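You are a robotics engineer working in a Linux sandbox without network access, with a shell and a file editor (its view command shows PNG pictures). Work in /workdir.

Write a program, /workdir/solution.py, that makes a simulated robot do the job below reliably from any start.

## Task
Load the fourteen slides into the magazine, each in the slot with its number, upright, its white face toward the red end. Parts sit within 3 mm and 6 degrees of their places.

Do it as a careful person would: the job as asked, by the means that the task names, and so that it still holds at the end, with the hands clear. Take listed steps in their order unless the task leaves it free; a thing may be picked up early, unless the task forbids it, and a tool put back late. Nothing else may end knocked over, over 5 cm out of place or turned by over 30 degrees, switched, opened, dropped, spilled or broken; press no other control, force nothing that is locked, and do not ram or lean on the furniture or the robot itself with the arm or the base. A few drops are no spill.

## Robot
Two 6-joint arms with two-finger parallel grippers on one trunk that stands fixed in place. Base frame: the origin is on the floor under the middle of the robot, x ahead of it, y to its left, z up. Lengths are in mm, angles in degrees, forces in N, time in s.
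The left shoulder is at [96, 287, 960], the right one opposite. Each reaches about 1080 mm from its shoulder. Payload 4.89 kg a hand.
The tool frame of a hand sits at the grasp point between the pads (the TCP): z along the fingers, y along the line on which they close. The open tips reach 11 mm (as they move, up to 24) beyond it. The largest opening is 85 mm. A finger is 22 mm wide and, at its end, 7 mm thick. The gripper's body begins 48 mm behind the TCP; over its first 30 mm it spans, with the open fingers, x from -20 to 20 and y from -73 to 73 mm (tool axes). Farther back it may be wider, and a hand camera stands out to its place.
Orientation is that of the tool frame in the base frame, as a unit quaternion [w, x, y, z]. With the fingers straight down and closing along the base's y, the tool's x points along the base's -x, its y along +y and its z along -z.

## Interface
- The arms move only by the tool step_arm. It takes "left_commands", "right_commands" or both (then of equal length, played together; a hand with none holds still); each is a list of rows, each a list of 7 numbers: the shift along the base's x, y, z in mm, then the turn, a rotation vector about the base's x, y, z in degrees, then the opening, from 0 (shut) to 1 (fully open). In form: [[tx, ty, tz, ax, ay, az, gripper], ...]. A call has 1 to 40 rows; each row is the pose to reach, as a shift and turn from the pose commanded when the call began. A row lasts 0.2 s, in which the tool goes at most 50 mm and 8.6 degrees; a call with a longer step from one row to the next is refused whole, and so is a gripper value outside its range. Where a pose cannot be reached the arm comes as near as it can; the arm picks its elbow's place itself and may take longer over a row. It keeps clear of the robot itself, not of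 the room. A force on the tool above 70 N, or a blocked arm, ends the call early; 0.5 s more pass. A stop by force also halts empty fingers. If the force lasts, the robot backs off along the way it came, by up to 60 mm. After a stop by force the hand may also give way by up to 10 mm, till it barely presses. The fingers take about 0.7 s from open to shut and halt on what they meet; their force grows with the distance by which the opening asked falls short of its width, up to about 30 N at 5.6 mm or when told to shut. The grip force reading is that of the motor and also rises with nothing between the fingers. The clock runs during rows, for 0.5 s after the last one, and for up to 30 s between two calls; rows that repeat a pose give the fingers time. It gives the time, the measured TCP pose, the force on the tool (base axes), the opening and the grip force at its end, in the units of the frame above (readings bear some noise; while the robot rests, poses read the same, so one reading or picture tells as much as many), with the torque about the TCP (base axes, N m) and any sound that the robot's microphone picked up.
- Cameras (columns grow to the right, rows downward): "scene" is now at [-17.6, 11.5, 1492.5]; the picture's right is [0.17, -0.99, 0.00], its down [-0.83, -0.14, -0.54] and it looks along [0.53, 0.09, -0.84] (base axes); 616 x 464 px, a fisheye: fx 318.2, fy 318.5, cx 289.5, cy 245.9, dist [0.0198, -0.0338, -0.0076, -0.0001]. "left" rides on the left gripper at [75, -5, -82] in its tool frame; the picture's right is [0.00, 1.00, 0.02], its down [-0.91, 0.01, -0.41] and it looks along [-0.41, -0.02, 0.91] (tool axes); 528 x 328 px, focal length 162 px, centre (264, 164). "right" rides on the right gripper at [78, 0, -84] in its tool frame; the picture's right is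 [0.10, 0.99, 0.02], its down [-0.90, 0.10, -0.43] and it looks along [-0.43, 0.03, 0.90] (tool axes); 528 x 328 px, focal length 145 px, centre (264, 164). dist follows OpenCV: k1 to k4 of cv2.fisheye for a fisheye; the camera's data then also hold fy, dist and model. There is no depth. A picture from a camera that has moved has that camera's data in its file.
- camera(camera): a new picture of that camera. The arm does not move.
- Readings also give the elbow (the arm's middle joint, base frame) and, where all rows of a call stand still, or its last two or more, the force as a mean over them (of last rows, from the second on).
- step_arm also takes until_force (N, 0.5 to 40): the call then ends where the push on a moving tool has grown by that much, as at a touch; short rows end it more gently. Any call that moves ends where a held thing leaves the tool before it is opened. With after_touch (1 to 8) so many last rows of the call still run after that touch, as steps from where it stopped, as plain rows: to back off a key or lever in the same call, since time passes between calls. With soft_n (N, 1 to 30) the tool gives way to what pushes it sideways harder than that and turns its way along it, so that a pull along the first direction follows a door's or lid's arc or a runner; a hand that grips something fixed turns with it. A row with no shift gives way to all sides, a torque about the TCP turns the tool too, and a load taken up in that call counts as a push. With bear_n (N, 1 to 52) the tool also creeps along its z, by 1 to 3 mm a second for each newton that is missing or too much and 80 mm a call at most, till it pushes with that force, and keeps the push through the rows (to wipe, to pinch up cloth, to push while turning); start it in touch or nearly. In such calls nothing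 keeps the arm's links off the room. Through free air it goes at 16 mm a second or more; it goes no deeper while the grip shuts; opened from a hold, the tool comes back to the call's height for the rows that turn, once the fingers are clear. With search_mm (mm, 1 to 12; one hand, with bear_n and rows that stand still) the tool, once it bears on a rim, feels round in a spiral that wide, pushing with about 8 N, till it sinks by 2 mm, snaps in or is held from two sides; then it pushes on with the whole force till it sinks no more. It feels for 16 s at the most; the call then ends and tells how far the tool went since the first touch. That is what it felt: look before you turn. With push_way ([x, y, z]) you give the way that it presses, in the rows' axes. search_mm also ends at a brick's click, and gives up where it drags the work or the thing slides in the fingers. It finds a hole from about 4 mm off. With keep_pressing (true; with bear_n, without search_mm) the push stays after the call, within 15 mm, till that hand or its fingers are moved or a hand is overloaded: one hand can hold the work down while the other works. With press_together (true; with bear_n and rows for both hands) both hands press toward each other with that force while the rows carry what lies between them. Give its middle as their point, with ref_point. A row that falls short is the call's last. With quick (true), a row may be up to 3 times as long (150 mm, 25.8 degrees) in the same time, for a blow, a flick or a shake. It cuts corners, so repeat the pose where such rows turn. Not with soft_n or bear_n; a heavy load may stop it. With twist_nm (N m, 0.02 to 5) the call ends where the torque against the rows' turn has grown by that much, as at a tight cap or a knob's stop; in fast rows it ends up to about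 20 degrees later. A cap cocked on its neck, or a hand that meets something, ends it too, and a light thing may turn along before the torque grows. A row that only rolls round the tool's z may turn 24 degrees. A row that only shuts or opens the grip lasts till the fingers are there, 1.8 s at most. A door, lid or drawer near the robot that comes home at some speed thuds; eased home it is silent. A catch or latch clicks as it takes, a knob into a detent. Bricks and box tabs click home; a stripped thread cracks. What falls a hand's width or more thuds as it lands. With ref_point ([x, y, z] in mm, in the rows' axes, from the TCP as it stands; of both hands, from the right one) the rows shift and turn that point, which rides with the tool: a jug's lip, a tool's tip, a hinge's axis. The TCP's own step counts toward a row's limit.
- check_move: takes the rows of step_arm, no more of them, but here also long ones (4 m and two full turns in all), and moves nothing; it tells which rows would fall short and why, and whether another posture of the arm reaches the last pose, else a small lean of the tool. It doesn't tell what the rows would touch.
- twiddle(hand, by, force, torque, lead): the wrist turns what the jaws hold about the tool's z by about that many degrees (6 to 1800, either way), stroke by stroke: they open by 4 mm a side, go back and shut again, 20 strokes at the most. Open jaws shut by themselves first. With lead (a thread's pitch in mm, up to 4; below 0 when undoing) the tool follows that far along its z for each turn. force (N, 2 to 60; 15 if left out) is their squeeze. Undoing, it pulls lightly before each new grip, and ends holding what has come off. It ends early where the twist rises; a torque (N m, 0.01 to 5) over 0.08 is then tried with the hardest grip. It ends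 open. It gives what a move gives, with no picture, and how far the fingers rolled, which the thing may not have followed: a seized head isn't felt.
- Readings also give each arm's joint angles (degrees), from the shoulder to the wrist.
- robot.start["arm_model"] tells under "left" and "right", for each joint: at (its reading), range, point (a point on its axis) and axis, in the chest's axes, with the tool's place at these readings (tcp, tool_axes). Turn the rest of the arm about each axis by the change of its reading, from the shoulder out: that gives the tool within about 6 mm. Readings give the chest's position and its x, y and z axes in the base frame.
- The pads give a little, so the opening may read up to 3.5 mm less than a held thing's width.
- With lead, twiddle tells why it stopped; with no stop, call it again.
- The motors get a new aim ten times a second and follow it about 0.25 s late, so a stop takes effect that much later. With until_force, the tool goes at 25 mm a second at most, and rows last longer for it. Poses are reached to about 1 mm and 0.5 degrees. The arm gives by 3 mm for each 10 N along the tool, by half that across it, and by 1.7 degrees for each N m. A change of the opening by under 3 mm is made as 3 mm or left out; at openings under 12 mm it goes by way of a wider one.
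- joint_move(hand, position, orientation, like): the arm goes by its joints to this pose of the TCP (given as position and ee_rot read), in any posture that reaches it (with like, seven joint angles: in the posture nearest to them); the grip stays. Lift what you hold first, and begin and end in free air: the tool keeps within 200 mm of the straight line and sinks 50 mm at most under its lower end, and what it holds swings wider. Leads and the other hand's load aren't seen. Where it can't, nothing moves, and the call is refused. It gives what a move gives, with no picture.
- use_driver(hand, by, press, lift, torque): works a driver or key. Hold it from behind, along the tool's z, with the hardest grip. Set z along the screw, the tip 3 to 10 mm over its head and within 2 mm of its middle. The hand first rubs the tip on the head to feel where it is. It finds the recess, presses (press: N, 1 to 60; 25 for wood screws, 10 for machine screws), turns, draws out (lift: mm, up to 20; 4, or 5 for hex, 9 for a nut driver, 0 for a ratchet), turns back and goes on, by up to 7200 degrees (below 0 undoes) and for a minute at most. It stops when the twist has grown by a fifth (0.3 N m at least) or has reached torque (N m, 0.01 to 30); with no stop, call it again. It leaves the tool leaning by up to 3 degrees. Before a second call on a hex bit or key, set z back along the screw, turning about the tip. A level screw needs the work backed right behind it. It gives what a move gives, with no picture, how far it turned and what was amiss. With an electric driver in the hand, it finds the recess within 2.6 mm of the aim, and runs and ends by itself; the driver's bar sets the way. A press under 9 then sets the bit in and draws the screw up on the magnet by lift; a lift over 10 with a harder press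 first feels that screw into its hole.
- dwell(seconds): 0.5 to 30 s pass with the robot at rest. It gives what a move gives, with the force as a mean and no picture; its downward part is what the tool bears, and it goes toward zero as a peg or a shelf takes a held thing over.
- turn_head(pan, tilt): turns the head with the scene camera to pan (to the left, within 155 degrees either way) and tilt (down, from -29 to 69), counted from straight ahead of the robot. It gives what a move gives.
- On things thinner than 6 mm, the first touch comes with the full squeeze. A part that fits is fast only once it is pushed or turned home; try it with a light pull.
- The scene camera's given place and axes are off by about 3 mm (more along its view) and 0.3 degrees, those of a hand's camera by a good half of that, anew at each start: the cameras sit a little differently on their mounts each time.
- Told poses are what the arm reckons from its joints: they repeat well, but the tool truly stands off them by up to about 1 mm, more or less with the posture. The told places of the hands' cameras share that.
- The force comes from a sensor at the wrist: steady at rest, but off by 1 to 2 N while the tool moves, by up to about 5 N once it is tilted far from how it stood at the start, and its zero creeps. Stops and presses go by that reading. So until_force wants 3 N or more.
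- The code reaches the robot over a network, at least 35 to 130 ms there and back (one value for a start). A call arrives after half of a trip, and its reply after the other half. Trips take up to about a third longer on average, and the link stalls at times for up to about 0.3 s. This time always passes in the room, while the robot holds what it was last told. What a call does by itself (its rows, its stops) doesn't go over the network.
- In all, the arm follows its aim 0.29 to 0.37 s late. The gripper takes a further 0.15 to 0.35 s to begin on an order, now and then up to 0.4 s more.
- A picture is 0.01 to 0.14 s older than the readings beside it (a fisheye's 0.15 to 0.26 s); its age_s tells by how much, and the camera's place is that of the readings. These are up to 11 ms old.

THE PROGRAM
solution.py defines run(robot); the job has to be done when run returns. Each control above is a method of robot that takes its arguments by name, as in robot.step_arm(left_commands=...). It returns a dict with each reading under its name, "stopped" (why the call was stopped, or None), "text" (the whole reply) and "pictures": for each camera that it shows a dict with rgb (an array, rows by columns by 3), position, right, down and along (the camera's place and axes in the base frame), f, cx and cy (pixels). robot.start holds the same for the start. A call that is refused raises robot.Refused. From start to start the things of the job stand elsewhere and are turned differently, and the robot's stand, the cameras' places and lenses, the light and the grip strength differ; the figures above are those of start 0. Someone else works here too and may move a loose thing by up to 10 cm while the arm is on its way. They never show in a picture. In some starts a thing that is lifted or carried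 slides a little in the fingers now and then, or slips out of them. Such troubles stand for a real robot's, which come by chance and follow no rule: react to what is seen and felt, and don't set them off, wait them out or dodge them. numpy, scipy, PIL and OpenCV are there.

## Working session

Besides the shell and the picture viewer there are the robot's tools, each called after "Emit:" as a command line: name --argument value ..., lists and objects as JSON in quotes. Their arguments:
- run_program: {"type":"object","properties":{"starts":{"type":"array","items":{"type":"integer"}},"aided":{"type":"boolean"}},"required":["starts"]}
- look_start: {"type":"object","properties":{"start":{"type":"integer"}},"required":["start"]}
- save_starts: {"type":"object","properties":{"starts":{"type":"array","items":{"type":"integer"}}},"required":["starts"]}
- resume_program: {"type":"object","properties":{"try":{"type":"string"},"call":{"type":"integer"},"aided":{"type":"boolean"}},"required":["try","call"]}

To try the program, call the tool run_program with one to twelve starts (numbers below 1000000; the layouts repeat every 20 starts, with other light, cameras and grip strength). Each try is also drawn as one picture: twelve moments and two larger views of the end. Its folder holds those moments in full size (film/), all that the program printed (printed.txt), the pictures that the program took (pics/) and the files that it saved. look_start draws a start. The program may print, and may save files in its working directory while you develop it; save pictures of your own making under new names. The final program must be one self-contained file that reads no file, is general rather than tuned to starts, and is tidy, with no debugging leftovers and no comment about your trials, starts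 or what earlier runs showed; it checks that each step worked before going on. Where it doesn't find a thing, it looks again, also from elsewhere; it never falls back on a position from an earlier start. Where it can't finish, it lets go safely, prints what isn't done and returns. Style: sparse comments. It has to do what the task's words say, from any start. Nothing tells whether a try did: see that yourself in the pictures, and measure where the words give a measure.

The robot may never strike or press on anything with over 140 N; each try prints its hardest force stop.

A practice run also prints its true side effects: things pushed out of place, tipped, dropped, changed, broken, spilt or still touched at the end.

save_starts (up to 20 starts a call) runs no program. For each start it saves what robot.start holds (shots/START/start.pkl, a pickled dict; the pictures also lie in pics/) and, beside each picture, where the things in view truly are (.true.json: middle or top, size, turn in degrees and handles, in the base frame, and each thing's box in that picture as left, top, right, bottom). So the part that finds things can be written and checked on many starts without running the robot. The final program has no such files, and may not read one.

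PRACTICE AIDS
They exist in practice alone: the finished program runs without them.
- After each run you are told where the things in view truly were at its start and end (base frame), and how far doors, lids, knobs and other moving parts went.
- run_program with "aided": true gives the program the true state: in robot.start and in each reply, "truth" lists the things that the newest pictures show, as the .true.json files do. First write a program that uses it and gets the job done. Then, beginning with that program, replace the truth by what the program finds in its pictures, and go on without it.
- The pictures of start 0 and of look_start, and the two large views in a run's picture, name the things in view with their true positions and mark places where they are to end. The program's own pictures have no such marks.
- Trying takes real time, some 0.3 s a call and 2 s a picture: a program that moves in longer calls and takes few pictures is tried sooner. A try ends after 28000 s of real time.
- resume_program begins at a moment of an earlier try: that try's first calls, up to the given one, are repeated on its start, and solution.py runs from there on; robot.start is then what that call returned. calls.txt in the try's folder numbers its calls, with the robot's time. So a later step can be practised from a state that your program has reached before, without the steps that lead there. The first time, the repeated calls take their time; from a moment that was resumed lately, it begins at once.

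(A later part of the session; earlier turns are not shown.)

```bash
cd /workdir && wc -l src/*.py && cat src/e_job.py
```

```text
  185 src/a_geom.py
  564 src/b_vision.py
  143 src/c_arm.py
  328 src/d_plan.py
  424 src/e_job.py
 1644 total
# ---------------------------------------------------------------- the job

def attempt(step, *arguments):
    """Runs a step and tells whether it worked."""
    try:
        step(*arguments)
    except (Trouble, ValueError, cv2.error) as trouble:
        print(f"Setback: {trouble}")
        return False
    return True


class Job(Rig):

    def __init__(self, robot):
        super().__init__(robot)
        self.bench = Bench(self.arms)

    def travel(self, arm, *goals):
        self.park(self.other(arm))
        self.busy = arm
        self.cross(arm, *goals)

    def cross(self, arm, *goals):
        """Goes by the poses, over everything on the table, and comes down gently to the last."""
        body = joined([gripper_boxes(SIDE), NOTHING if arm.held is None else arm.held @ SLIDE_BOX])
        hang = max(pose[2, 3] - lowest(pose @ body).min() for pose in [arm.aim, *arm.path(goals, 45)])
        start, *above = [shift(z=max(0, self.bench.table + CEILING + hang - pose[2, 3])) @ pose
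                         for pose in (arm.aim, *goals)]
        self.move(arm, start, start, *self.bench.plan_detour(arm, start, above[0]), *above,
                  speed=45 if arm.held is None else 30)
        if distance(above[-1], goals[-1]) > 0.5:
            self.ease(arm, goals[-1])

    def park(self, *arms):
        for arm in arms or self.arms:
            if distance(arm.aim, arm.home) > 20:
                self.cross(arm, arm.home)

    def gaze(self, pan, tilt):
        self.robot.turn_head(pan=pan, tilt=tilt)
        return View(self.robot.camera(camera="scene")["pictures"]["scene"])

    def overview(self):
        """Finds the table, the stands and the magazine with the head's camera."""
        bench, findings = self.bench, []
        self.park()
        for direction in GAZES:
            view = self.gaze(*direction)
            if direction == GAZES[0]:
                bench.room = find_room(view, bench.table)
            stands = find_stands(view, bench.room)
            guesses = displaced(bench.magazine) if bench.seated else red_ended(view, bench.room)
            share, magazine = find_magazine(view, guesses, stands)
            if share > 0.5:
                findings.append((len(stands) + share, stands, magazine))
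            if share > 0.6 and len(stands) == 2:
                break
        if not findings:
            raise Trouble("the magazine is not to be seen")
        _, bench.stands, magazine = max(findings, key=itemgetter(0))
        if not bench.seated or distance(magazine, bench.magazine) > 12:
            bench.magazine = magazine
        bench.middle, bench.loose = np.mean([bench.magazine, *bench.stands], axis=0)[:3, 3], []

    def feel_table(self, spot):
        arm = self.bench.nearest_arms(spot)[0]
        low, high = (shift(*spot[:2], height + tip_reach(0)) @ DOWN for height in TABLE_RANGE)
        arm.opening = 0.0
        self.travel(arm, high)
        if not self.feel(arm, low):
            raise Trouble("the table was not felt")
        self.bench.table = arm.pose[2, 3] - tip_reach(0) + 0.5
        self.move(arm, shift(z=CEILING) @ arm.aim)
        arm.opening = WIDE

    def calibrate_camera(self, arm):
        arm.opening, views = FULL_OPENING, []
        for tool in self.bench.plan_calibration(arm):
            self.travel(arm, tool)
            views.append(self.snap(arm).relative_to(arm.pose))
        error, share = find_mount_error(views)
        if share < 0.45:
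            raise Trouble(f"the {arm.name} camera does not show the fingers")
        arm.mount_error = arm.mount_error @ error

    def look_round(self, centre):
        """Views of a place from three sides."""
        plan = self.bench.plan_survey(centre)
        if plan is None:
            raise Trouble("a place is out of the hands' sight")
        arm, tools = plan
        arm.opening, views = FULL_OPENING, []
        for tool in tools:
            self.travel(arm, tool)
            views.append(self.look(arm))
        return views

    def survey(self, centre):
        """Takes in what is at a place."""
        bench, views = self.bench, self.look_round(centre)
        if self.follow_fixtures(views, centre) < 0.78:
            self.overview()
            self.follow_fixtures(views, centre)
        bench.loose = [slide for slide in bench.loose if not within(slide.pose, centre, 130)]
        bench.discover(views, centre)
        if within(bench.magazine, centre, 130):
            self.inspect([slot for slot in NUMBERS if bench.occupied(slot, views) != (slot in bench.seated)])

    def follow_fixtures(self, views, centre):
        """Sharpens the poses of what stands near the middle of the views; tells how well it fits them."""
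        bench, shares = self.bench, [1.0]
        for k, stand in enumerate(bench.stands):
            if within(stand, centre, 150):
                share, bench.stands[k] = max((track(STAND, pose, views, (5, 5, 0, 0, 0, 2))
                                              for pose in (stand, stand @ FLIP)), key=itemgetter(0))
                shares.append(share + 0.28)
        if within(bench.magazine, centre, 150):
            views = [view.among(bench.loaded()) for view in views]
            share, bench.magazine = track_magazine(bench.magazine, views)
            if not bench.seated:
                bench.magazine = right_way_round(bench.magazine, views)
            shares.append(share)
        return min(shares)

    def search(self, place, count):
        """Surveys a place, the stands, the magazine and then the table, until all slides are accounted for."""
        bench = self.bench
        place = np.array([*place[:2], bench.table])
        grid = apply(bench.room, list(product((190, 400, 610), range(190, 1100, 220), [0])))
        grid = [area for area in grid if bench.plan_survey(area)]
        visited = []
        while len(visited) < count and (not visited or bench.missing() > 0):
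            groups = [place], [pose[:3, 3] for pose in (*bench.stands, bench.magazine)], grid
            areas = [area for group in groups for area in sorted(group, key=lambda area: length(area - place))
                     if all(length(area - done) > (80 if group is grid else 50) for done in visited)]
            if not areas:
                return
            visited.append(areas[0])
            attempt(self.survey, areas[0])

    def sight_slide(self, arm, slide):
        """Sharpens a slide's pose and tries to read it. It has to show, unless surveys keep finding it there."""
        hiding = self.bench.obstacles(slide)
        view = self.look(arm).among(hiding)
        views = [view, *[old.among(hiding) for old in slide.views]]
        _, pose = refine_slide(slide.pose, views, credit=0.8, height=self.bench.step_height(slide.pose))
        if slide_rating([view], pose[None], 2.0, credit=0.8)[0] > 0.3:
            slide.pose, slide.views = pose, [*slide.views, view]
        elif not view.dazzled(slide.pose) and len(self.bench.failures(slide)) < 2:
            raise Trouble("a slide is not where it was seen")
        slide.pose = slide.read(view, slide.pose)

    def approach(self, arm, slide, tool):
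        """Comes down to a pose near a slide, after a look from above."""
        if length(difference(arm.aim, tool)) > 20:
            tips = lowest(tool @ PADS).min()
            self.travel(arm, shift(z=max(0, self.bench.table + CEILING - tips)) @ tool)
            self.sight_slide(arm, slide)
        self.ease(arm, tool)
        self.sight_slide(arm, slide)

    def examine(self, slide):
        """Looks for the number on both faces of a standing slide; a face that can't be seen is taken to be white."""
        bench = self.bench
        for _ in range(2):
            plan = bench.plan_peek(slide.pose, bench.nearest_arms(slide.pose[:3, 3]), len(bench.failures(slide)))
            if plan is None or slide.evidence.any() or slide.pose[2, 2] > -0.85:
                return
            self.busy, tool = plan
            self.busy.opening = WIDE
            self.approach(self.busy, slide, tool)
            if not slide.evidence.any():
                slide.pose = slide.pose @ FLIP

    def close_on(self, arm, pose):
        self.grip(arm, SQUEEZE)
        if abs(arm.width - SIDE) > 3:
            raise Trouble(f"the {arm.name} hand did not get hold of the slide")
        hold = inv(arm.pose) @ pose
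        arm.held = shift(y=-hold[1, 3]) @ hold

    def pick(self, slide):
        arm, hold, opening = self.bench.plan_pick(slide)
        self.busy, arm.opening = arm, opening
        tool = slide.pose @ inv(hold)
        top = 2 * slide.pose[2, 3] - lowest(slide.pose @ SLIDE_BOX)[0]
        self.approach(arm, slide, backed(tool, max(15, top + 6 - lowest(tool @ PADS).min())))
        tool = min(slide.pose @ SYMMETRIES @ inv(hold), key=lambda pose: length(difference(tool, pose)))
        if self.feel(arm, backed(tool, 14), backed(tool, 0 if firm(hold) else -7)):
            self.move(arm, backed(arm.aim, TIP - tip_reach(opening) - 1))
            if not contact(inv(backed(arm.aim, -3)) @ slide.pose):
                raise Trouble("the fingers met something before they were round the slide")
        self.close_on(arm, slide.pose)
        self.bench.loose.remove(slide)
        self.move(arm, shift(z=25) @ arm.aim, speed=10)
        if not (self.sight_hold(arm, slide) or slide.evidence.any() and self.bench.failures(slide)):
            self.feel(arm, shift(z=-25) @ arm.aim)
            arm.held = None
            raise Trouble("what was lifted does not look like a slide")
        return arm

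    def sight_hold(self, arm, slide, *viewers):
        """Sees how the slide sits in the fingers and tries to read it. Tells whether it looks like a slide."""
        hiding = joined([self.bench.obstacles(), *[hand.pose @ finger_boxes(hand.width) for hand in self.arms]])
        views = [self.look(viewer).among(hiding).relative_to(arm.pose) for viewer in (arm, *viewers)]
        rating, hold = find_hold(arm.held, views)
        if rating > 0.3:
            arm.held = hold
        for view in views:
            arm.held = slide.read(view, arm.held)
        return rating > 0.2 or views[0].dazzled(arm.held)

    @contextmanager
    def meeting(self, holder, tool, other_tool):
        """Brings the hands together, and afterwards draws back the one that is empty."""
        other = self.other(holder)
        other.opening = WIDE
        self.travel(holder, tool)
        self.cross(other, other_tool @ shift(z=-STANDOFF))
        try:
            yield
        finally:
            for arm in (other, holder):
                if arm.held is None:
                    self.grip(arm, WIDE)
                    self.move(arm, arm.aim @ shift(z=-STANDOFF), speed=20)

    def show(self, holder, slide, face):
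        viewer, hold = self.other(holder), holder.held @ face
        pose, other = self.bench.plan_show(holder, viewer, hold)
        with self.meeting(holder, pose @ inv(hold), pose @ inv(other)):
            self.move(viewer, pose @ inv(other), speed=25)
            self.sight_hold(holder, slide, viewer)

    def identify(self, arm, slide):
        """The number of the held slide, if need be with the help of the other hand's camera."""
        seated = self.bench.seated
        if not slide.evidence.any() and facing(arm.told_mount[:3, 3], arm.held) > 0:
            arm.held = arm.held @ FLIP
        if slide.number(seated) is None:
            slide.evidence[:] = 0
            self.show(arm, slide, np.eye(4))
        if slide.number(seated) is None:
            self.show(arm, slide, np.eye(4) if slide.evidence.any() else FLIP)
        if slide.number(seated) is None:
            raise Trouble("a slide's number cannot be read")
        return slide.number(seated)

    def hand_over(self, giver, slide, number):
        taker = self.other(giver)
        pose, hold = self.bench.plan_handover(giver, taker, number)
        with self.meeting(giver, pose @ inv(giver.held), pose @ inv(hold)):
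            self.move(taker, pose @ inv(hold) @ shift(z=-25), speed=25)
            self.sight_hold(giver, slide, taker)
            tool = giver.pose @ giver.held @ inv(hold)
            self.ease(taker, tool @ shift(z=-20), tool)
            self.close_on(taker, giver.pose @ giver.held)
            giver.held, self.busy = None, taker
        self.sight_hold(taker, slide, giver)
        return taker

    def sight_magazine(self, arm, view):
        """Sharpens the magazine's pose from close by. Gives the share of its outline that was found."""
        bench = self.bench
        hiding = joined([bench.loaded(), NOTHING if arm.held is None else arm.pose @ arm.held @ SLIDE_BOX])
        share, magazine = fit(MAGAZINE, bench.magazine, [view.among(hiding)], (0.5, 1.5, 0, 0, 0, 0.5))
        if share > IN_PLACE:
            bench.magazine = magazine
        return share

    def line_up(self, arm, slide, slot, face):
        """Brings the slide over a slot from the magazine's side."""
        bench = self.bench
        for least in (IN_PLACE, IN_PLACE, 0.55):
            above = shift(z=64) @ slot_pose(bench.magazine, slot) @ face @ inv(arm.held)
            aside = np.copysign(80, apply(inv(bench.magazine), arm.aim[:3, 3])[1])
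            beside = shift(*bench.magazine[:3, 1] * aside) @ above
            there = distance(arm.aim, above) < 60
            self.travel(arm, beside if bench.allows(arm, beside, above) and not there else above, above)
            if self.sight_magazine(arm, self.look(arm)) > least:
                self.sight_hold(arm, slide)
                return
            self.survey(bench.magazine[:3, 3])
        raise Trouble("the magazine is not where it was seen")

    def insert(self, arm, slide, slot, face=np.eye(4)):
        bench = self.bench
        for again, offsets in enumerate(PROBES):
            if again and bench.plan_survey(bench.magazine[:3, 3]):
                self.survey(bench.magazine[:3, 3])
            self.line_up(arm, slide, slot, face)
            seat, height = slot_pose(bench.magazine, slot) @ face, min(release_height(arm.held), 12.5)
            for k, offset in enumerate(offsets):
                goal = shift(*bench.magazine[:2, :2] @ offset, height) @ seat @ inv(arm.held)
                lifted = shift(z=5 if k else 0) @ arm.aim
                self.move(arm, lifted, shift(z=lifted[2, 3] - goal[2, 3]) @ goal, speed=10)
                self.feel(arm, goal)
                short = arm.pose[2, 3] - goal[2, 3]
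                if short < 2.5 and self.sight_magazine(arm, self.look(arm)) > 0.55:
                    arm.held, slide.pose, slide.views = None, seat, []
                    self.grip(arm, WIDE)
                    return
                if not 2.5 < short < 18:
                    break
        raise Trouble(f"the slide does not go into slot {slot}")

    def inspect(self, slots):
        """Reads slides in the magazine; only those that show the right number at the right place count as seated."""
        bench = self.bench
        for slot in slots:
            for tries in range(2):
                arms = [arm for arm in (self.busy, self.other(self.busy)) if arm.held is None]
                plan = bench.plan_peek(slot_pose(bench.magazine, slot), arms, tries + bench.round)
                if plan is None or self.read_slot(*plan, slot):
                    break

    def read_slot(self, arm, tool, slot):
        """Tells whether a slot is in order: either empty, or holding its own slide."""
        bench = self.bench
        arm.opening = WIDE
        self.travel(arm, tool)
        view = self.look(arm)
        share = self.sight_magazine(arm, view)
        seat = slot_pose(bench.magazine, slot)
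        match = read_band(view, seat)
        bench.loose = [slide for slide in bench.loose if distance(slide.pose, seat) > 6]
        if match[NUMBERS.index(slot)] > max(0.72, match.max() - 0.04):
            bench.seated.add(slot)
            return True
        if share < 0.55:
            raise Trouble("the magazine is not where it was seen")
        bench.seated.discard(slot)
        if not bench.occupied(slot, [view]):
            return True
        bench.loose.append(Slide(seat, [view]))
        return False

    def load(self, slide):
        bench = self.bench
        self.examine(slide)
        arm = self.pick(slide)
        number = self.identify(arm, slide)
        self.inspect(bench.seated & {number})
        if number in bench.seated:
            raise Trouble(f"a second slide reads {number}")
        for regrips in range(5):
            if bench.fits(arm, arm.held, number, margin=False):
                break
            if not regrips and (stopover := bench.plan_stopover(arm, arm.held, margin=False)):
                self.insert(arm, slide, *stopover)
                bench.loose.append(slide)
                arm = self.pick(slide)
            else:
                arm = self.hand_over(arm, slide, number)
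        else:
            raise Trouble(f"slide {number} does not come upright")
        self.insert(arm, slide, number)
        bench.seated.add(number)
        self.inspect([number])
        if number not in bench.seated:
            raise Trouble(f"slide {number} is not seen in its slot")

    def let_go(self):
        """Empties both hands: what one still holds is set down on the bare table."""
        for arm in sorted(self.arms, key=lambda arm: arm.held is not None):
            if arm.held is not None:
                with suppress(Trouble):
                    tool = shift(*self.bench.bare_spot()) @ DOWN
                    sunk = self.bench.table - lowest(tool @ joined([PADS, arm.held @ SLIDE_BOX])).min()
                    self.travel(arm, shift(z=sunk + 40) @ tool)
                    self.feel(arm, shift(z=sunk - 10) @ tool)
                arm.held = None
            if arm.opening < NARROW:
                self.grip(arm, min(max(NARROW, arm.width + 6), FULL_OPENING))

    def prepare(self):
        """Finds the room, the table and the fixtures, and calibrates the hands' cameras."""
        self.bench.room = find_room(self.gaze(*GAZES[0]), self.bench.table)
        self.overview()
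        for _ in range(3):
            spot = self.bench.bare_spot()
            self.feel_table(spot)
            self.overview()
            if self.bench.clearance(spot) > 40:
                break
        for arm in self.arms:
            attempt(self.calibrate_camera, arm)
        for least in (0.82, 0.78, 0.7):
            centre = self.bench.magazine[:3, 3]
            if self.follow_fixtures(self.look_round(centre), centre) > least:
                return
            self.overview()
        raise Trouble("the hands' cameras do not find the magazine")

    def load_all(self):
        """Loads every slide that is known; each further round first searches for the missing ones."""
        bench = self.bench
        for stand in bench.stands:
            attempt(self.survey, stand[:3, 3])
        while bench.round < len(STANCES):
            if bench.round:
                attempt(self.overview)
                self.search(bench.magazine[:3, 3], 20)
            while len(bench.setbacks) < 40 and (slide := bench.next_slide()):
                if not attempt(self.load, slide):
                    bench.setbacks.append((slide.pose, self.busy.pose))
                    attempt(self.let_go)
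                    self.search(self.busy.pose[:3, 3], 8)
            attempt(self.survey, bench.magazine[:3, 3])
            if attempt(self.inspect, NUMBERS) and len(bench.seated) == len(NUMBERS):
                return
            bench.round += 1


def run(robot):
    job = Job(robot)
    if any(attempt(job.prepare) for _ in range(3)):
        attempt(job.load_all)
    attempt(job.let_go)
    for arm in job.arms:
        attempt(job.park, arm)
    missing = sorted(set(NUMBERS) - job.bench.seated)
    print(f"Not done: slides {missing} are not in their slots." if missing else "All slides are in their slots.")
```

```bash
cd /workdir && cat src/d_plan.py
```

```text
# ---------------------------------------------------------------- planning

def contact(holds):
    """The area of a slide's edge that lies under a pad. A hold is the slide's pose in the tool frame."""
    spots = np.mgrid[-24.5:25, -1:2, 1:2].reshape(3, -1)
    normals = holds[..., :3, 0]
    points = np.stack([unit(np.cross(normals, (0, 1, 0))), normals, holds[..., :3, 3]], axis=-1) @ spots
    return ((abs(points[..., 0, :]) < 11) & (points[..., 2, :] < TIP)).sum(-1)


def firm(holds):
    """Whether a hold still works when it comes out a little off."""
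    return np.minimum(*[contact(shift(x, 0, 2.5) @ holds) for x in (-2.5, 2.5)]) >= 12


def edge_holds():
    """All ways to hold a slide by two opposite edges, the plainest first, and a cost for each."""
    options = []
    for (across, depth), lean, along, flip, quarter in product(
            ((0, 1.2), (0, 6), (-8, 1.2), (8, 1.2)), range(0, 360, 15), (-19, -16.2, -8, 0, 8, 16.2, 19),
            (0, 180), (0, 90)):
        hold = shift(across, 0, TIP - depth) @ turn("y", lean) @ shift(z=along) @ turn("ZX", [flip, quarter])
        if contact(hold) >= 14 and lowest(hold @ SLIDE_BOX)[0] > -12:
            cost = (0.2 * abs(across) + 0.4 * abs(along - 16.2 * np.cos(np.radians(lean))) + 0.02 * quarter
                    + 0.1 * abs((lean + 45) % 90 - 45) + max(0, 28 - contact(hold)))
            options.append((cost, hold))
    return map(np.array, zip(*sorted(options, key=itemgetter(0))))


HOLD_COSTS, HOLDS = edge_holds()


def release_height(holds):
    """How far over its seat a slide is let go, so that the pads stay above its neighbours."""
    pads = (DOWN @ inv(holds))[..., None, :, :] @ PADS
    return np.maximum(SIDE / 2 + 1 - lowest(pads).min(-1), 0)


def backed(tool, height):
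    """The pose from which open fingers come down past the gripped edges."""
    closing = tool[:3, 1]
    return shift(*height * unit((0, 0, 1) - closing[2] * closing)) @ tool


def eye_pose(arm, target, azimuth, away, height, tilt):
    """The tool pose that puts the hand's camera so far before and above a point."""
    return (shift(*target) @ turn("z", azimuth) @ shift(-away, 0, height) @ turn("y", -tilt) @ DOWN
            @ shift(*-arm.told_mount[:3, 3]))


def reading_holds(arm, count=8000):
    """Slide poses in the tool frame that show the white face to the hand's camera, the clearest first."""
    random = np.random.default_rng(0)
    places = unit(random.uniform((-0.9, -0.6, 1), (0.9, 0.6, 1), (count, 3))) * random.uniform(90, 150, (count, 1))
    poses = nudge(np.c_[places, Rotation.from_quat(random.normal(size=(count, 4))).as_rotvec(degrees=True)])
    corners = poses[:, :3] @ np.transpose([(0, y, z, 1) for y in (-25, 25) for z in (-25, 25)])
    in_view = (abs(corners[:, :2]) < corners[:, 2:] * [[1.35], [0.85]]).all((1, 2))
    merits = -(poses[:, :3, 0] * places).sum(1) / length(places) ** 2 * in_view
    return arm.told_mount @ poses[np.argsort(-merits)[:count // 4]]


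def partners(hold, others, room):
    """Those of the other holds in which the second hand keeps clear of the first."""
    tools = hold @ inv(others)
    opened = gripper_boxes(WIDE)
    first = joined([opened, finger_boxes(SIDE)])
    second = joined([first, shift(z=-35) @ opened, shift(z=-70) @ opened])
    for k in np.flatnonzero((tools[:, 2, 2] > -0.2) & (tools[:, 2, 2] < 0.65)):
        if gap(first, tools[k] @ opened) > room and gap(first, tools[k] @ second) > room:
            yield others[k]


class Bench:
    """What is known of the things on the table, and the poses that follow from it."""

    def __init__(self, arms):
        self.arms = arms
        self.table = np.mean(TABLE_RANGE)
        self.room = self.middle = self.magazine = None
        self.stands, self.loose, self.seated = [], [], set()
        self.setbacks, self.round = [], 0

    def loaded(self, without=None):
        return joined(slot_pose(self.magazine, number) @ SLIDE_BOX for number in self.seated - {without})

    def fixtures(self):
        return joined([self.magazine @ MAGAZINE_BOXES, self.loaded(), *[stand @ STAND_BOXES for stand in self.stands]])

    def obstacles(self, without=None):
        return joined([self.fixtures(), *[slide.pose @ SLIDE_BOX for slide in self.loose if slide is not without]])

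    def proof_needed(self, pose, others):
        """The rating from which a slide is believed in: higher for an odd pose, endless where it could not rest."""
        box, bearers = pose @ SLIDE_BOX, joined([self.obstacles(), *[other @ SLIDE_BOX for other in others]])
        foot = lowest(box)[0] - self.table
        cores = joined([self.magazine @ MAGAZINE_CORE, self.loaded(), *[stand @ STAND_CORE for stand in self.stands]])
        if min(foot, gap(box, bearers)) > 5 or gap(box, cores) < -2.5:
            return np.inf
        plain = abs(pose[2, :3]).max() > 0.999 and abs(foot - STEPS).min() < 4
        return (0.4 if plain and gap(box, self.magazine @ MAGAZINE_SPACE) > 0 else 0.48) - 0.02 * self.round

    def step_height(self, pose):
        """The exact height of a slide that stands upright on a step of a stand; None for any other."""
        for stand, step in product(self.stands, STEPS[1:]):
            offset = apply(inv(stand), pose[:3, 3]) - (0, 0, step + SIDE / 2)
            if abs(pose[2, 2]) > 0.995 and (abs(offset) < (85, 115, 5)).all():
                return self.table + step + SIDE / 2
        return None

    def discover(self, views, centre):
        """Adds the slides near a place that are not known yet."""
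        def add(poses):
            for pose in poses:
                upright = max(pose @ SYMMETRIES, key=lambda turned: facing(views[0].eye, turned) - turned[2, 2])
                self.loose.append(Slide(upright, views))
                known.append(upright)

        seats = {slot: slot_pose(self.magazine, slot) for slot in NUMBERS}
        known = [slide.pose for slide in self.loose] + [seats[slot] for slot in self.seated]
        masked = [view.among(self.fixtures()).beside(known) for view in views]
        add(find_slides(masked, self.table, centre, 160, self.obstacles(), self.proof_needed))
        for pose in find_flat(masked, self.table, centre) if self.missing() > 0 else []:
            if self.clearance(pose[:3, 3]) > 20:
                add([pose])
        if self.missing() > 0 and within(self.magazine, centre, 130):
            free = [seat for seat in seats.values() if not any(within(pose, seat[:3, 3], 8) for pose in known)]
            add(find_cocked([view.among(self.obstacles()) for view in views], free)[:self.missing()])

    def occupied(self, slot, views):
        """Whether the views show a slide's edges over a slot."""
        hiding = joined([self.magazine @ MAGAZINE_BOXES, self.loaded(slot)])
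        poses = np.array([slot_pose(self.magazine, slot) @ shift(x) for x in (-1, 0, 1)])
        return score(SLIDE, [view.among(hiding) for view in views], poses, 1.0).max() > 0.66

    def nearest_arms(self, place):
        """The arms with empty hands."""
        return sorted((arm for arm in self.arms if arm.held is None),
                      key=lambda arm: -arm.side * (place[1] - self.middle[1]))

    def intrusion(self, arm, tool):
        """By how much the arm comes too near the walls or the shelf. It may be as near as over its own shoulder."""
        points = apply(inv(self.room), np.r_[[arm.base + (0, 0, arm.UPPER)], arm.line(tool)])[:, None]
        shoulder, *others = length(points - points.clip(ROOM[:, 0], ROOM[:, 1])).min(1)
        return max(0.0, min(shoulder - 0.5, arm.RADIUS) - min(others))

    def allows(self, arm, *tools):
        """Whether the arm reaches the poses without unwinding its wrist, and keeps off the room."""
        return (all(arm.reaches(tool, self.table) and not self.intrusion(arm, tool) for tool in tools)
                and np.ptp([arm.posture(tool)[0][3] for tool in tools]) < 90)

    def clearance(self, place):
        return gap(shift(*place) @ POST, self.obstacles())

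    def bare_spot(self):
        """A place near the magazine with nothing round it."""
        centre = self.magazine[:3, 3]
        places = centre + np.mgrid[-220:1:20, -200:201:20, :1].reshape(3, -1).T
        places = places[(apply(inv(self.room), places)[:, :2] > 50).all(1)]
        return min(places, key=lambda place: length(place - centre) + 0.4 * abs(place[1])
                   + 3 * max(0, 75 - self.clearance(place)))

    def failures(self, slide):
        return [tool for pose, tool in self.setbacks if distance(pose, slide.pose) < 10]

    def missing(self):
        """How many slides are neither seated nor at a known place where they can be expected to be gripped."""
        return len(NUMBERS) - len(self.seated) - sum(len(self.failures(slide)) < 2 for slide in self.loose)

    def next_slide(self):
        """What lies on the magazine comes first, then what stands, from the lowest, then what lies, from the top."""
        def rank(slide):
            standing = abs(slide.pose[2, 0]) < 0.1
            return (len(self.failures(slide)), gap(slide.pose @ SLIDE_BOX, self.magazine @ MAGAZINE_SPACE) > 0,
                    not standing, slide.pose[1, 3] < self.middle[1], slide.pose[2, 3] * (1 if standing else -1))

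        return min((slide for slide in self.loose if len(self.failures(slide)) < 5), key=rank, default=None)

    def plan_detour(self, arm, start, goal):
        """The poses by which an arm gets past the room and the other arm."""
        beside = joined(other.solids(other.aim) for other in self.arms if other is not arm)
        best = (np.inf, [])
        for degrees, ends in [(0, []), *product((7, -7, 15, -15, 25, -25, 40), ([start], [goal], [start, goal]))]:
            stops = [arm.swung(pose, degrees) for pose in ends]
            harm = sum(self.intrusion(arm, pose) ** 2 + 9 * max(0, 3 - gap(arm.solids(pose), beside)) ** 2
                       for pose in arm.path([start, *stops, goal], 25))
            if harm < best[0]:
                best = (harm, stops)
            if harm < 10:
                break
        return best[1]

    def plan_calibration(self, arm):
        """Poses in which the fingers are seen against the table, each in another light."""
        x, y, _ = apply(inv(self.room), arm.home[:3, 3]).clip(150)
        tools = [self.room @ shift(x, y, CEILING + 40) @ turn("z", spin) @ DOWN for spin in range(-120, 121, 60)]
        return [tool for tool in tools if self.allows(arm, tool)] or [arm.home]

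    def plan_survey(self, centre):
        """An arm and its poses for two slanting views of a place and one from above."""
        def first(arm, azimuth, *stances):
            tools = [eye_pose(arm, centre, azimuth, *stance) for stance in stances]
            return [tool for tool in tools if self.allows(arm, tool)][:1]

        swing, away, height = STANCES[self.round]
        ways = [stand[:3, 0] * np.sign(stand[0, 0]) for stand in self.stands if within(stand, centre, 150)]
        ahead = bearing([*ways, centre][0]) + swing
        slants = [(away, height, bearing((height, away)) + tilt) for tilt in (-14, -24, 8)]
        for arm in self.nearest_arms(centre):
            slanting = [tool for aside in (-25, 25, 0, -55, 55, -90, 90) for tool in first(arm, ahead + aside, *slants)]
            steep = first(arm, bearing(centre - arm.base),
                          (30, 250, 0), (50, 250, 20), (100, 250, 35), (200, 250, 45), (-70, 250, 0))
            if len(slanting) >= 2 and steep:
                return arm, slanting[:2] + steep
        return None

    def plan_peek(self, pose, arms, tries):
        """An arm and its pose for a close look at the band of a standing slide; each try takes another angle."""
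        obstacles, gripper = self.obstacles(), gripper_boxes(WIDE)
        for arm, tilt, swing in product(arms, (0, 20, 35, -20), np.roll((0, -18, 18, -36, 36), -2 * tries)):
            tool = eye_pose(arm, apply(pose, BAND), bearing(-pose[:3, 0]) + swing, 76, 116, tilt)
            eye = apply(tool, arm.told_mount[:3, 3])
            if (self.allows(arm, tool, shift(z=40) @ tool) and gap(tool @ gripper, obstacles) > 3
                    and first_hit(eye, apply(pose, BAND_SPOTS) - eye, obstacles).min() > 0.93):
                return arm, tool
        return None

    def fits(self, arm, hold, slot, margin=True):
        """Whether the arm can put a slide that it holds so into a slot; a hold not yet taken needs a margin."""
        highest, lift, room = (14, 120, 6) if margin else (16.5, 55, 2.75)
        tool = shift(z=release_height(hold)) @ slot_pose(self.magazine, slot) @ inv(hold)
        return (release_height(hold) < highest and self.allows(arm, tool, shift(z=lift) @ tool)
                and gap(tool @ gripper_boxes(WIDE)[4:], self.fixtures()) > room)

    def plan_stopover(self, arm, hold, margin=True):
        """A free slot in which a slide that is held so can wait for a better grip, and the way round."""
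        def neighbours(slot):
            return len(self.seated & {slot - 1, slot + 1})

        for slot, face in product(sorted(set(NUMBERS) - self.seated, key=neighbours), SYMMETRIES[:2]):
            if neighbours(slot) < 2 and self.fits(arm, hold @ face, slot, margin):
                return slot, face
        return None

    def plan_pick(self, slide):
        """The arm, hold and opening with which a slide is best taken."""
        number = slide.number(self.seated) or np.mean(NUMBERS)
        obstacles, failures = self.obstacles(slide), self.failures(slide)
        tools = slide.pose @ inv(HOLDS)
        leans = np.degrees(np.arccos(np.clip(-tools[:, 2, 2], -1, 1)))
        costs = HOLD_COSTS + 0.2 * leans + 3 * (HOLDS[:, 0, 0] < -0.5)
        for failure in failures:
            costs += 25 * (abs(tools[:, :3, 1] @ failure[:3, 1]) > 0.9) / (1 + distance(tools, failure) / 10)
        possible = (leans < 50) & (lowest(tools[:, None] @ PADS).min(1) > self.table - 3)
        plainest = shift(z=TIP + 15) @ SYMMETRIES[:2]
        finishers = {arm for arm in self.arms for hold in plainest if self.fits(arm, hold, number)}
        best = (np.inf, None)
        for k in filter(possible.__getitem__, np.argsort(costs)):
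            for extra, arm in zip((0, 12), self.nearest_arms(slide.pose[:3, 3])):
                cost = costs[k] + extra
                if cost >= best[0] or not self.allows(arm, tools[k], backed(tools[k], 60), shift(z=100) @ tools[k]):
                    continue
                if not self.fits(arm, HOLDS[k], number):
                    cost += 30
                    if cost < best[0] and not self.plan_stopover(arm, HOLDS[k]):
                        cost += 15 if finishers - {arm} else 35
                for opening in (WIDE, NARROW):
                    if cost < best[0]:
                        swept = joined(backed(tools[k], height) @ gripper_boxes(width)
                                       for height, width in ((4, SIDE - 4), (4, opening), (40, opening)))
                        room = gap(swept, obstacles)
                        total = cost + WIDE - opening + 8 * max(0, 2.5 - room) + 30 * max(0, -room)
                        if room > -3 and total < best[0]:
                            best = (total, (arm, HOLDS[k], opening))
        if best[1] is None:
            raise Trouble("a slide cannot be gripped where it lies")
        return best[1]

    def plan_meeting(self, spot, holds):
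        """A pose of the slide in the air at which each arm can take up its hold."""
        left, right = (holds[arm][2, :3] for arm in self.arms)
        down, across = unit(left + right), unit(right - left)
        frame = np.eye(4)
        frame[:3, :3] = np.cross(across, -down), across, -down
        for height, pitch, yaw, roll in product((85, 135, 190), (10, 35), (0, -20, 20, -40, 40), (0, -10, 10)):
            pose = shift(*spot) @ shift(z=height) @ turn("ZYX", [yaw, -pitch, roll]) @ frame
            tools = {arm: pose @ inv(hold) for arm, hold in holds.items()}
            if all(self.allows(arm, tool, tool @ shift(z=-STANDOFF)) for arm, tool in tools.items()):
                first, second = (arm.solids(tool) for arm, tool in tools.items())
                both = joined([first, second])
                if (min(gap(first[-4:], second), gap(first, second[-4:])) > 5 and gap(both, self.obstacles()) > 15
                        and lowest(both).min() > self.table + 25):
                    return pose
        return None

    def plan_show(self, holder, viewer, hold):
        """The slide's pose and the second hand's hold for a look at the face toward the hold's x."""
        spot = self.bare_spot()
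        bands = np.r_[BAND_SPOTS, BAND_SPOTS * (1, 1, -1)] * (1.1, 1.1, 1)
        for other in partners(hold, reading_holds(viewer), 15):
            eye = apply(inv(other), viewer.told_mount[:3, 3])
            fingers = inv(other) @ finger_boxes(WIDE)
            hiding = joined([inv(hold) @ gripper_boxes(SIDE), fingers])
            if first_hit(eye, bands - eye, hiding).min() > 1 and gap(SLIDE_BOX, fingers) > 12:
                pose = self.plan_meeting(spot, {holder: hold, viewer: other})
                if pose is not None:
                    return pose, other
        raise Trouble("the slide cannot be shown to the other hand")

    def plan_handover(self, giver, taker, number):
        """The slide's pose and the taker's hold: one that fits the slot, or one from which it can be handed back so."""
        spot = self.bare_spot()
        holds = HOLDS[firm(HOLDS)]
        fitting = {arm: joined(hold[None] for hold in holds if self.fits(arm, hold, number)) for arm in self.arms}

        def meetings(first, hold, second, others):
            for other in partners(hold, others, 2.5):
                pose = self.plan_meeting(spot, {first: hold, second: other})
                if pose is not None:
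                    yield pose, other

        for pose, other in meetings(giver, giver.held, taker, fitting[taker]):
            return pose, other
        for pose, other in meetings(giver, giver.held, taker, holds):
            if next(meetings(taker, other, giver, fitting[giver]), None):
                return pose, other
        raise Trouble("no handover brings the slide upright")
```

```bash
cd /workdir && sed -n 1,300p src/b_vision.py
```

```text
# ---------------------------------------------------------------- outlines

class Outline:
    """A thing's edges in short pieces, each with the normals of the two faces that meet there."""

    def __init__(self, solids, piece, edges):
        self.solids = solids
        pieces = []
        for start, end, faces in edges:
            cuts = np.linspace(start, end, int(np.ceil(length(end - start) / piece)) + 1)
            pieces += [((a + b) / 2, (b - a) * 0.4, faces) for a, b in zip(cuts, cuts[1:])]
        self.middles, self.halves, self.faces = map(np.array, zip(*pieces))
        self.ways = np.eye(3)[abs(self.halves).argmax(1)]


def box_edges(*limits):
    """The edges of a box; each face's normal is as long as that face is wide."""
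    edges, sizes = [], np.ptp(limits, axis=1)
    for along, i, j in product(range(3), (0, 1), (0, 1)):
        u, v = (along + 1) % 3, (along + 2) % 3
        ends, faces = np.zeros((2, 3)), np.zeros((2, 3))
        ends[:, along], ends[:, u], ends[:, v] = limits[along], limits[u][i], limits[v][j]
        faces[0, u], faces[1, v] = (2 * i - 1) * sizes[v], (2 * j - 1) * sizes[u]
        if sizes[along] > 10:
            edges.append((*ends, faces))
    return edges


def top_edges(sides, *limits):
    return [edge for edge in box_edges(*limits) if np.sign(edge[2].sum(0)).tolist() in [[*side, 1] for side in sides]]


def print_edges(normal, *limits):
    """The edges of a rectangle that is printed on a face."""
    return [(a, b, [normal, normal]) for a, b, faces in box_edges(*limits) if faces.sum(0) @ normal > 0]


def pad_edges(side):
    """The edges of a fully opened pad that stand out against the background."""
    corners = np.array([(10.9, 49.8, 10.1), (10.9, 42.8, 10.1), (-10.9, 42.8, 10.1), (-10.9, 42.8, -20)]) * (1, side, 1)
    return [(a, b, [(0, 0, -12)] * 2) for a, b in zip(corners, corners[1:])]


FINGERS = Outline(NOTHING, 4, pad_edges(-1) + pad_edges(1))
LINE = Outline(NOTHING, 6, [(np.array([0, -15, 0]), np.array([0, 15, 0]), [(12, 0, 0)] * 2)])
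SLIDE = Outline(SLIDE_BOX @ np.diag([0.9, 0.99, 0.99, 1]), 13,
                box_edges((-1.5, 1.5), (-25, 25), (-25, 25))
                + print_edges((12, 0, 0), (1.5, 1.5), (-18, 18), (-12, 12))
                + print_edges((-12, 0, 0), (-1.5, -1.5), (-18, 18), (-12, 12)))
MAGAZINE = Outline(MAGAZINE_BOXES, 9,
                   top_edges([(-1, 0), (1, 0), (0, 1)], (-96.7, 96.7), (-43.7, 43.7), (0, 8))
                   + top_edges([(-1, 0), (1, 0)], (-94.9, -88.4), (-28.9, 28.9), (8, 32.6))
                   + top_edges([(0, -1), (0, 1)], (-88, 88), (-29, 29), (8, WALL_TOP))
                   + print_edges((0, 0, 10), (-84.4, 84.4), (-43.2, -30.3), (8.4, 8.4)))
STAND = Outline(STAND_BOXES @ np.diag([0.99, 0.99, 0.99, 1]), 25,
                [edge for box in STAND_BOXES
                 for edge in top_edges([(-1, 0), (1, 0), (0, -1), (0, 1)], *apply(box, [[-1] * 3, [1] * 3]).T)])


# ---------------------------------------------------------------- pictures

class View:
    """A picture with its camera."""

    def __init__(self, picture, mount_error=np.eye(4)):
        self.rgb = picture["rgb"].astype(np.float32)
        self.size = np.array(self.rgb.shape[1::-1])
        told = shift(*picture["position"])
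        told[:3, :3] = Rotation.from_matrix(np.transpose([picture[k] for k in ("right", "down", "along")])).as_matrix()
        self.pose = told @ mount_error
        self.focal = np.array([picture["f"], picture.get("fy", picture["f"])])
        self.centre = np.array([picture["cx"], picture["cy"]]) - 0.5
        self.fisheye = picture.get("dist")
        self.depth = np.pad(np.full(self.size[::-1] - 6, np.inf), 3, constant_values=-np.inf)

    @property
    def eye(self):
        return self.pose[:3, 3]

    def project(self, points):
        local = (points - self.eye) @ self.pose[:3, :3]
        flat = local[..., :2] / np.maximum(local[..., 2:], 1.0)
        if self.fisheye is not None:
            radius = length(flat)[..., None]
            flat = unit(flat) * np.arctan(radius) * np.polyval([*self.fisheye[::-1], 1], np.arctan(radius) ** 2)
        return self.centre + self.focal * flat

    def rays(self, pixels):
        flat = (pixels - self.centre) / self.focal
        return flat @ self.pose[:3, :2].T + self.pose[:3, 2]

    def colours(self, pixels):
        grid = pixels.reshape(len(pixels), -1, 2).astype(np.float32)
        colours = cv2.remap(self.rgb, grid, None, cv2.INTER_CUBIC, borderMode=cv2.BORDER_REPLICATE)
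        return colours.reshape(pixels.shape[:-1] + (3,))

    def relative_to(self, frame):
        view = copy(self)
        view.pose = inv(frame) @ self.pose
        return view

    def among(self, solids):
        """This view, knowing that these boxes hide what lies behind them."""
        view = copy(self)
        view.depth = self.depth.copy()
        for box in solids:
            corners = self.project(apply(box, list(product((-1, 1), repeat=3))))
            (left, top), (right, bottom) = np.clip([corners.min(0), corners.max(0) + 1], 0, self.size).astype(int)
            part = view.depth[top:bottom, left:right]
            rays = self.rays(np.mgrid[top:bottom, left:right][::-1].reshape(2, -1).T)
            np.minimum(part, first_hit(self.eye, rays, box[None]).reshape(part.shape), out=part)
        return view

    def beside(self, slides):
        """This view, blind where it shows the windows of these slides."""
        plain = self.among(joined(pose @ SLIDE_BOX for pose in slides))
        view = plain.among(joined(pose @ WINDOW_BOX for pose in slides))
        view.depth[view.depth < plain.depth] = -np.inf
        return view

    def shows(self, points):
        cells = np.clip(self.project(points) + 0.5, 0, self.size - 1).astype(int)
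        return (points - self.eye) @ self.pose[:3, 2] < self.depth[cells[..., 1], cells[..., 0]] + 1.5

    def dazzled(self, pose):
        """Whether a slide in this pose is too bright for its window to show."""
        spots = apply(pose, np.mgrid[:1, -20:21:8, -20:21:8].reshape(3, -1).T)
        glare = min(215, np.percentile(self.rgb.mean(-1), 95))
        return (self.colours(self.project(spots)).mean(-1) > glare).mean() > 0.6

    @cached_property
    def doubled(self):
        """The picture at twice its size, with its shadows lifted."""
        lifted = 16 * np.sqrt(cv2.GaussianBlur(self.rgb, (0, 0), 0.5))
        return np.float16(cv2.resize(lifted, None, fx=2, fy=2, interpolation=cv2.INTER_CUBIC))

    @cached_property
    def edge_distances(self):
        """For each of twelve directions, the distance to the nearest edge running that way, in tenths of a pixel."""
        mixed = self.doubled @ np.float32([[0.33, 0.35, 0.2], [0.33, -0.35, 0.2], [0.33, 0, -0.4]])
        across, down = (cv2.Sobel(mixed, cv2.CV_32F, *order) for order in ((1, 0), (0, 1)))
        strongest = np.hypot(across, down).argmax(-1)[..., None]
        across, down = (np.take_along_axis(slope, strongest, -1)[..., 0] for slope in (across, down))
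        floor = max(9.0, 3.2 * np.median(np.hypot(across, down)))
        edges = cv2.Canny(np.int16(8 * across), np.int16(8 * down), 6 * floor, 10 * floor, L2gradient=True) > 0
        way = np.arctan2(across, -down)
        maps = (cv2.distanceTransform(np.uint8(~edges | (abs(np.sin(way - k * np.pi / 12)) > 0.3)), cv2.DIST_L2, 3)
                for k in range(12))
        return np.array([np.uint8(np.minimum(distances, 50) * 5) for distances in maps])

    def agreement(self, outline, poses, tolerance):
        """For many poses: the outline's length that lies on edges, and its whole length, by the thing's axes."""
        axes = poses[:, :3, :3].swapaxes(1, 2)
        middles = outline.middles @ axes + poses[:, None, :3, 3]
        pixels = self.project(middles)
        runs = self.project(middles + outline.halves @ axes) - pixels
        toward = unit((axes @ (self.eye - poses[:, :3, 3])[..., None])[..., 0])
        facing = np.maximum(toward @ outline.faces[:, 0].T, toward @ outline.faces[:, 1].T) > 1.5
        shown = self.shows(middles)
        weights = np.minimum(length(runs), 6) * facing * np.where(shown, 1, 0.3)
        cells = np.clip(2 * pixels + 1, 0, 2 * self.size - 1).astype(int)
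        ways = np.round(np.arctan2(runs[..., 1], runs[..., 0]) * 12 / np.pi).astype(int) % 12
        misses = self.edge_distances[ways, cells[..., 1], cells[..., 0]] / (10 * tolerance)
        matched = np.where(shown, 1 / (1 + misses ** 4), 0.5)
        return np.array([weights * matched @ outline.ways, weights @ outline.ways])

    def sight(self, outline, pose, reach):
        """The outline's visible pieces; for each, the nearest edge point, its normal and whether there is one."""
        middles, halves = apply(pose, outline.middles), outline.halves @ pose[:3, :3].T
        toward = apply(inv(pose), self.eye) - outline.middles
        widths = (outline.faces @ toward[..., None])[..., 0] * self.focal[0] / length(toward)[:, None] ** 2
        first, last = self.project(middles - halves), self.project(middles + halves)
        seen = (widths.max(1) > 1) & self.shows(middles - halves) & self.shows(middles + halves)
        seen &= (length(last - first) > 2) & (first_hit(self.eye, middles - self.eye, pose @ outline.solids) > 1)
        if not seen.any():
            return seen, np.empty((0, 2)), np.empty((0, 2)), np.empty(0, bool)
        normals = unit(last - first)[seen] @ [[0, 1], [-1, 0]]
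        offsets = np.arange(-reach - 1, reach + 1.01, 0.25)
        lines = np.linspace(first[seen], last[seen], 8, axis=1)
        profiles = self.colours(lines[:, :, None] + normals[:, None, None] * offsets[:, None]).mean(1)
        slopes = length(profiles[:, 6:] - profiles[:, :-6]) / np.sqrt(profiles.mean((1, 2)) + 10)[:, None]
        before, peaks, after = slopes[:, :-2], slopes[:, 1:-1], slopes[:, 2:]
        places = offsets[4:-4] + 0.125 * (before - after) / np.minimum(before - 2 * peaks + after, -1e-6)
        merits = np.sqrt(peaks) * (peaks >= before) * (peaks > after) * (peaks > 0.7)
        best = (merits * np.exp(-(offsets[4:-4] / reach) ** 2)).argmax(1)
        found = self.project(middles[seen]) + normals * places[np.arange(len(best)), best, None]
        return seen, found, normals, merits.max(1) > 0


# ---------------------------------------------------------------- fitting

def balance(matched, shown):
    """The share of an outline that was found; edges along each axis have to agree."""
    shares = (matched + 0.5) / (shown + 2)
    weights = np.sqrt(shown) + 1e-9
    return np.exp((weights * np.log(shares)).sum(-1) / weights.sum(-1))


def score(outline, views, poses, tolerance):
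    parts = np.array_split(poses, 1 + len(poses) * len(outline.middles) // 30000)
    return np.concatenate([balance(*sum(view.agreement(outline, part, tolerance) for view in views)) for part in parts])


def polish(rate, pose, spread, tolerances=(3.0, 2.2, 1.6, 1.2, 1.0), count=150):
    """A narrowing random search round a pose."""
    random = np.random.default_rng(0)
    for k, tolerance in enumerate(tolerances):
        steps = random.normal(size=(count, 6)) * spread * 0.6 ** k
        steps[0] = 0
        scores = rate(advance(pose, steps), tolerance)
        pose = advance(pose, steps[scores.argmax()])
    return scores.max(), pose


def adjust(outline, views, placing, state, reach):
    """A robust least-squares step toward the edges within reach. placing maps a state to the thing's pose."""
    def misses(values):
        pose = placing(values)
        return np.concatenate([((view.project(apply(pose, outline.middles[seen])) - found) * normals).sum(1)
                               for view, (seen, found, normals, _) in zip(views, sights)])

    sights = [view.sight(outline, placing(state), reach) for view in views]
    trust, first = np.concatenate([sight[3] for sight in sights]), misses(state)
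    prior, change = np.eye(len(state)), np.zeros(len(state))
    slopes = np.array([(misses(state + 0.01 * step) - first) / 0.01 for step in prior])
    for scale in np.linspace(reach, reach / 3, 6):
        weighted = slopes * 3 * trust / (1 + ((first + change @ slopes) / scale) ** 2) ** 2
        change = -np.linalg.solve(weighted @ slopes.T + prior, weighted @ first + state)
    ways = np.concatenate([outline.ways[sight[0]] for sight in sights])
    return balance(trust / (1 + (misses(state + change) / 1.3) ** 4) @ ways, ways.sum(0)), state + change


def fit(outline, pose, views, slack):
    """Lays an outline on the edges near it. Gives the share of it that was found, and its pose."""
    def placing(values):
        return advance(pose, values * slack)

    state = np.zeros(6)
    for reach in (2.5, 1.75, 1.5):
        share, state = adjust(outline, views, placing, state, reach)
    return share, placing(state)


def track(outline, pose, views, slack):
    """Finds a thing that is off by about the slack, given for each of the six coordinates."""
    rough = polish(partial(score, outline, views), pose, slack, count=400)[1]
    starts = [pose] + [rough @ shift(x) for x in (0, -3, 3, -6, 6)]
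    return max((fit(outline, start, views, slack) for start in starts), key=itemgetter(0))


def track_magazine(pose, views):
    """Tracks the magazine; as its slots look alike, every shift along it is tried too."""
    share, pose = track(MAGAZINE, pose, views, (4, 4, 0, 0, 0, 1.5))
    shifted = np.array([pose @ shift(x) for x in range(-110, 111, 2)])
    likeliest = shifted[score(MAGAZINE, views, shifted, 1.5).argmax()]
    return max((share, pose), track(MAGAZINE, likeliest, views, (4, 4, 0, 0, 0, 1.5)), key=itemgetter(0))


def find_mount_error(views):
    """How a camera sits off its told place, from views of the open fingers in the tool frame; and the share found."""
    shifts = nudge(np.mgrid[-7:8, -7:8, -9:10, :1, :1, :1].reshape(6, -1).T)
    merits = score(FINGERS, views, shifts, 1.0) - 0.001 * distance(shifts, np.eye(4)) ** 2
    share, fingers = fit(FINGERS, shifts[merits.argmax()], views, (2, 2, 2, 0, 0, 0))
    return inv(fingers @ views[0].pose) @ views[0].pose, share


# ---------------------------------------------------------------- finding

def best_apart(scores, poses, count, radius, degrees=180.0):
    """The best poses, leaving out those that are like a better one."""
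    order, chosen = np.argsort(-scores), []
    while len(order) and len(chosen) < count:
        chosen.append(poses[order[0]])
        near = distance(poses[order], chosen[-1]) < radius
        alike = (poses[order, :3, :3] * chosen[-1][:3, :3]).sum(1).min(1) >= np.cos(np.radians(degrees)) - 1e-6
        order = order[~(near & alike)]
    return chosen


def redness(view, points):
    colours = view.colours(view.project(points)) / (np.median(view.rgb, axis=(0, 1)) + 1)
    return (colours[..., 0] - colours[..., 1:].max(-1)) / (colours[..., 0] + 0.5) * view.shows(points)


def table_grid(room, step):
    return apply(room, np.mgrid[0:720:step, -100:1250:step, :1].T[0])


def find_stands(view, room):
    """Tries the stand's outline wherever the picture is full of edges."""
    grid = table_grid(room, 10)
    pixels = view.project(grid + (0, 0, 20))
    cells = np.clip(2 * pixels + 1, 0, 2 * view.size - 1).astype(int)
    busy = np.float32((view.edge_distances.min(0)[cells[..., 1], cells[..., 0]] < 25) & view.shows(grid))
    places = grid.reshape(-1, 3)[np.argsort(-cv2.blur(busy, (15, 15)).ravel())[:1500]]
    poses = nudge([(*place, 0, 0, yaw) for place in places for yaw in range(0, 360, 8)])
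    rate = partial(score, STAND, [view])
    seeds = best_apart(rate(poses, 2.5), poses, 24, 30, 20)
    scores, poses = map(np.array, zip(*[polish(rate, seed, (6, 6, 0, 0, 0, 3)) for seed in seeds]))
```

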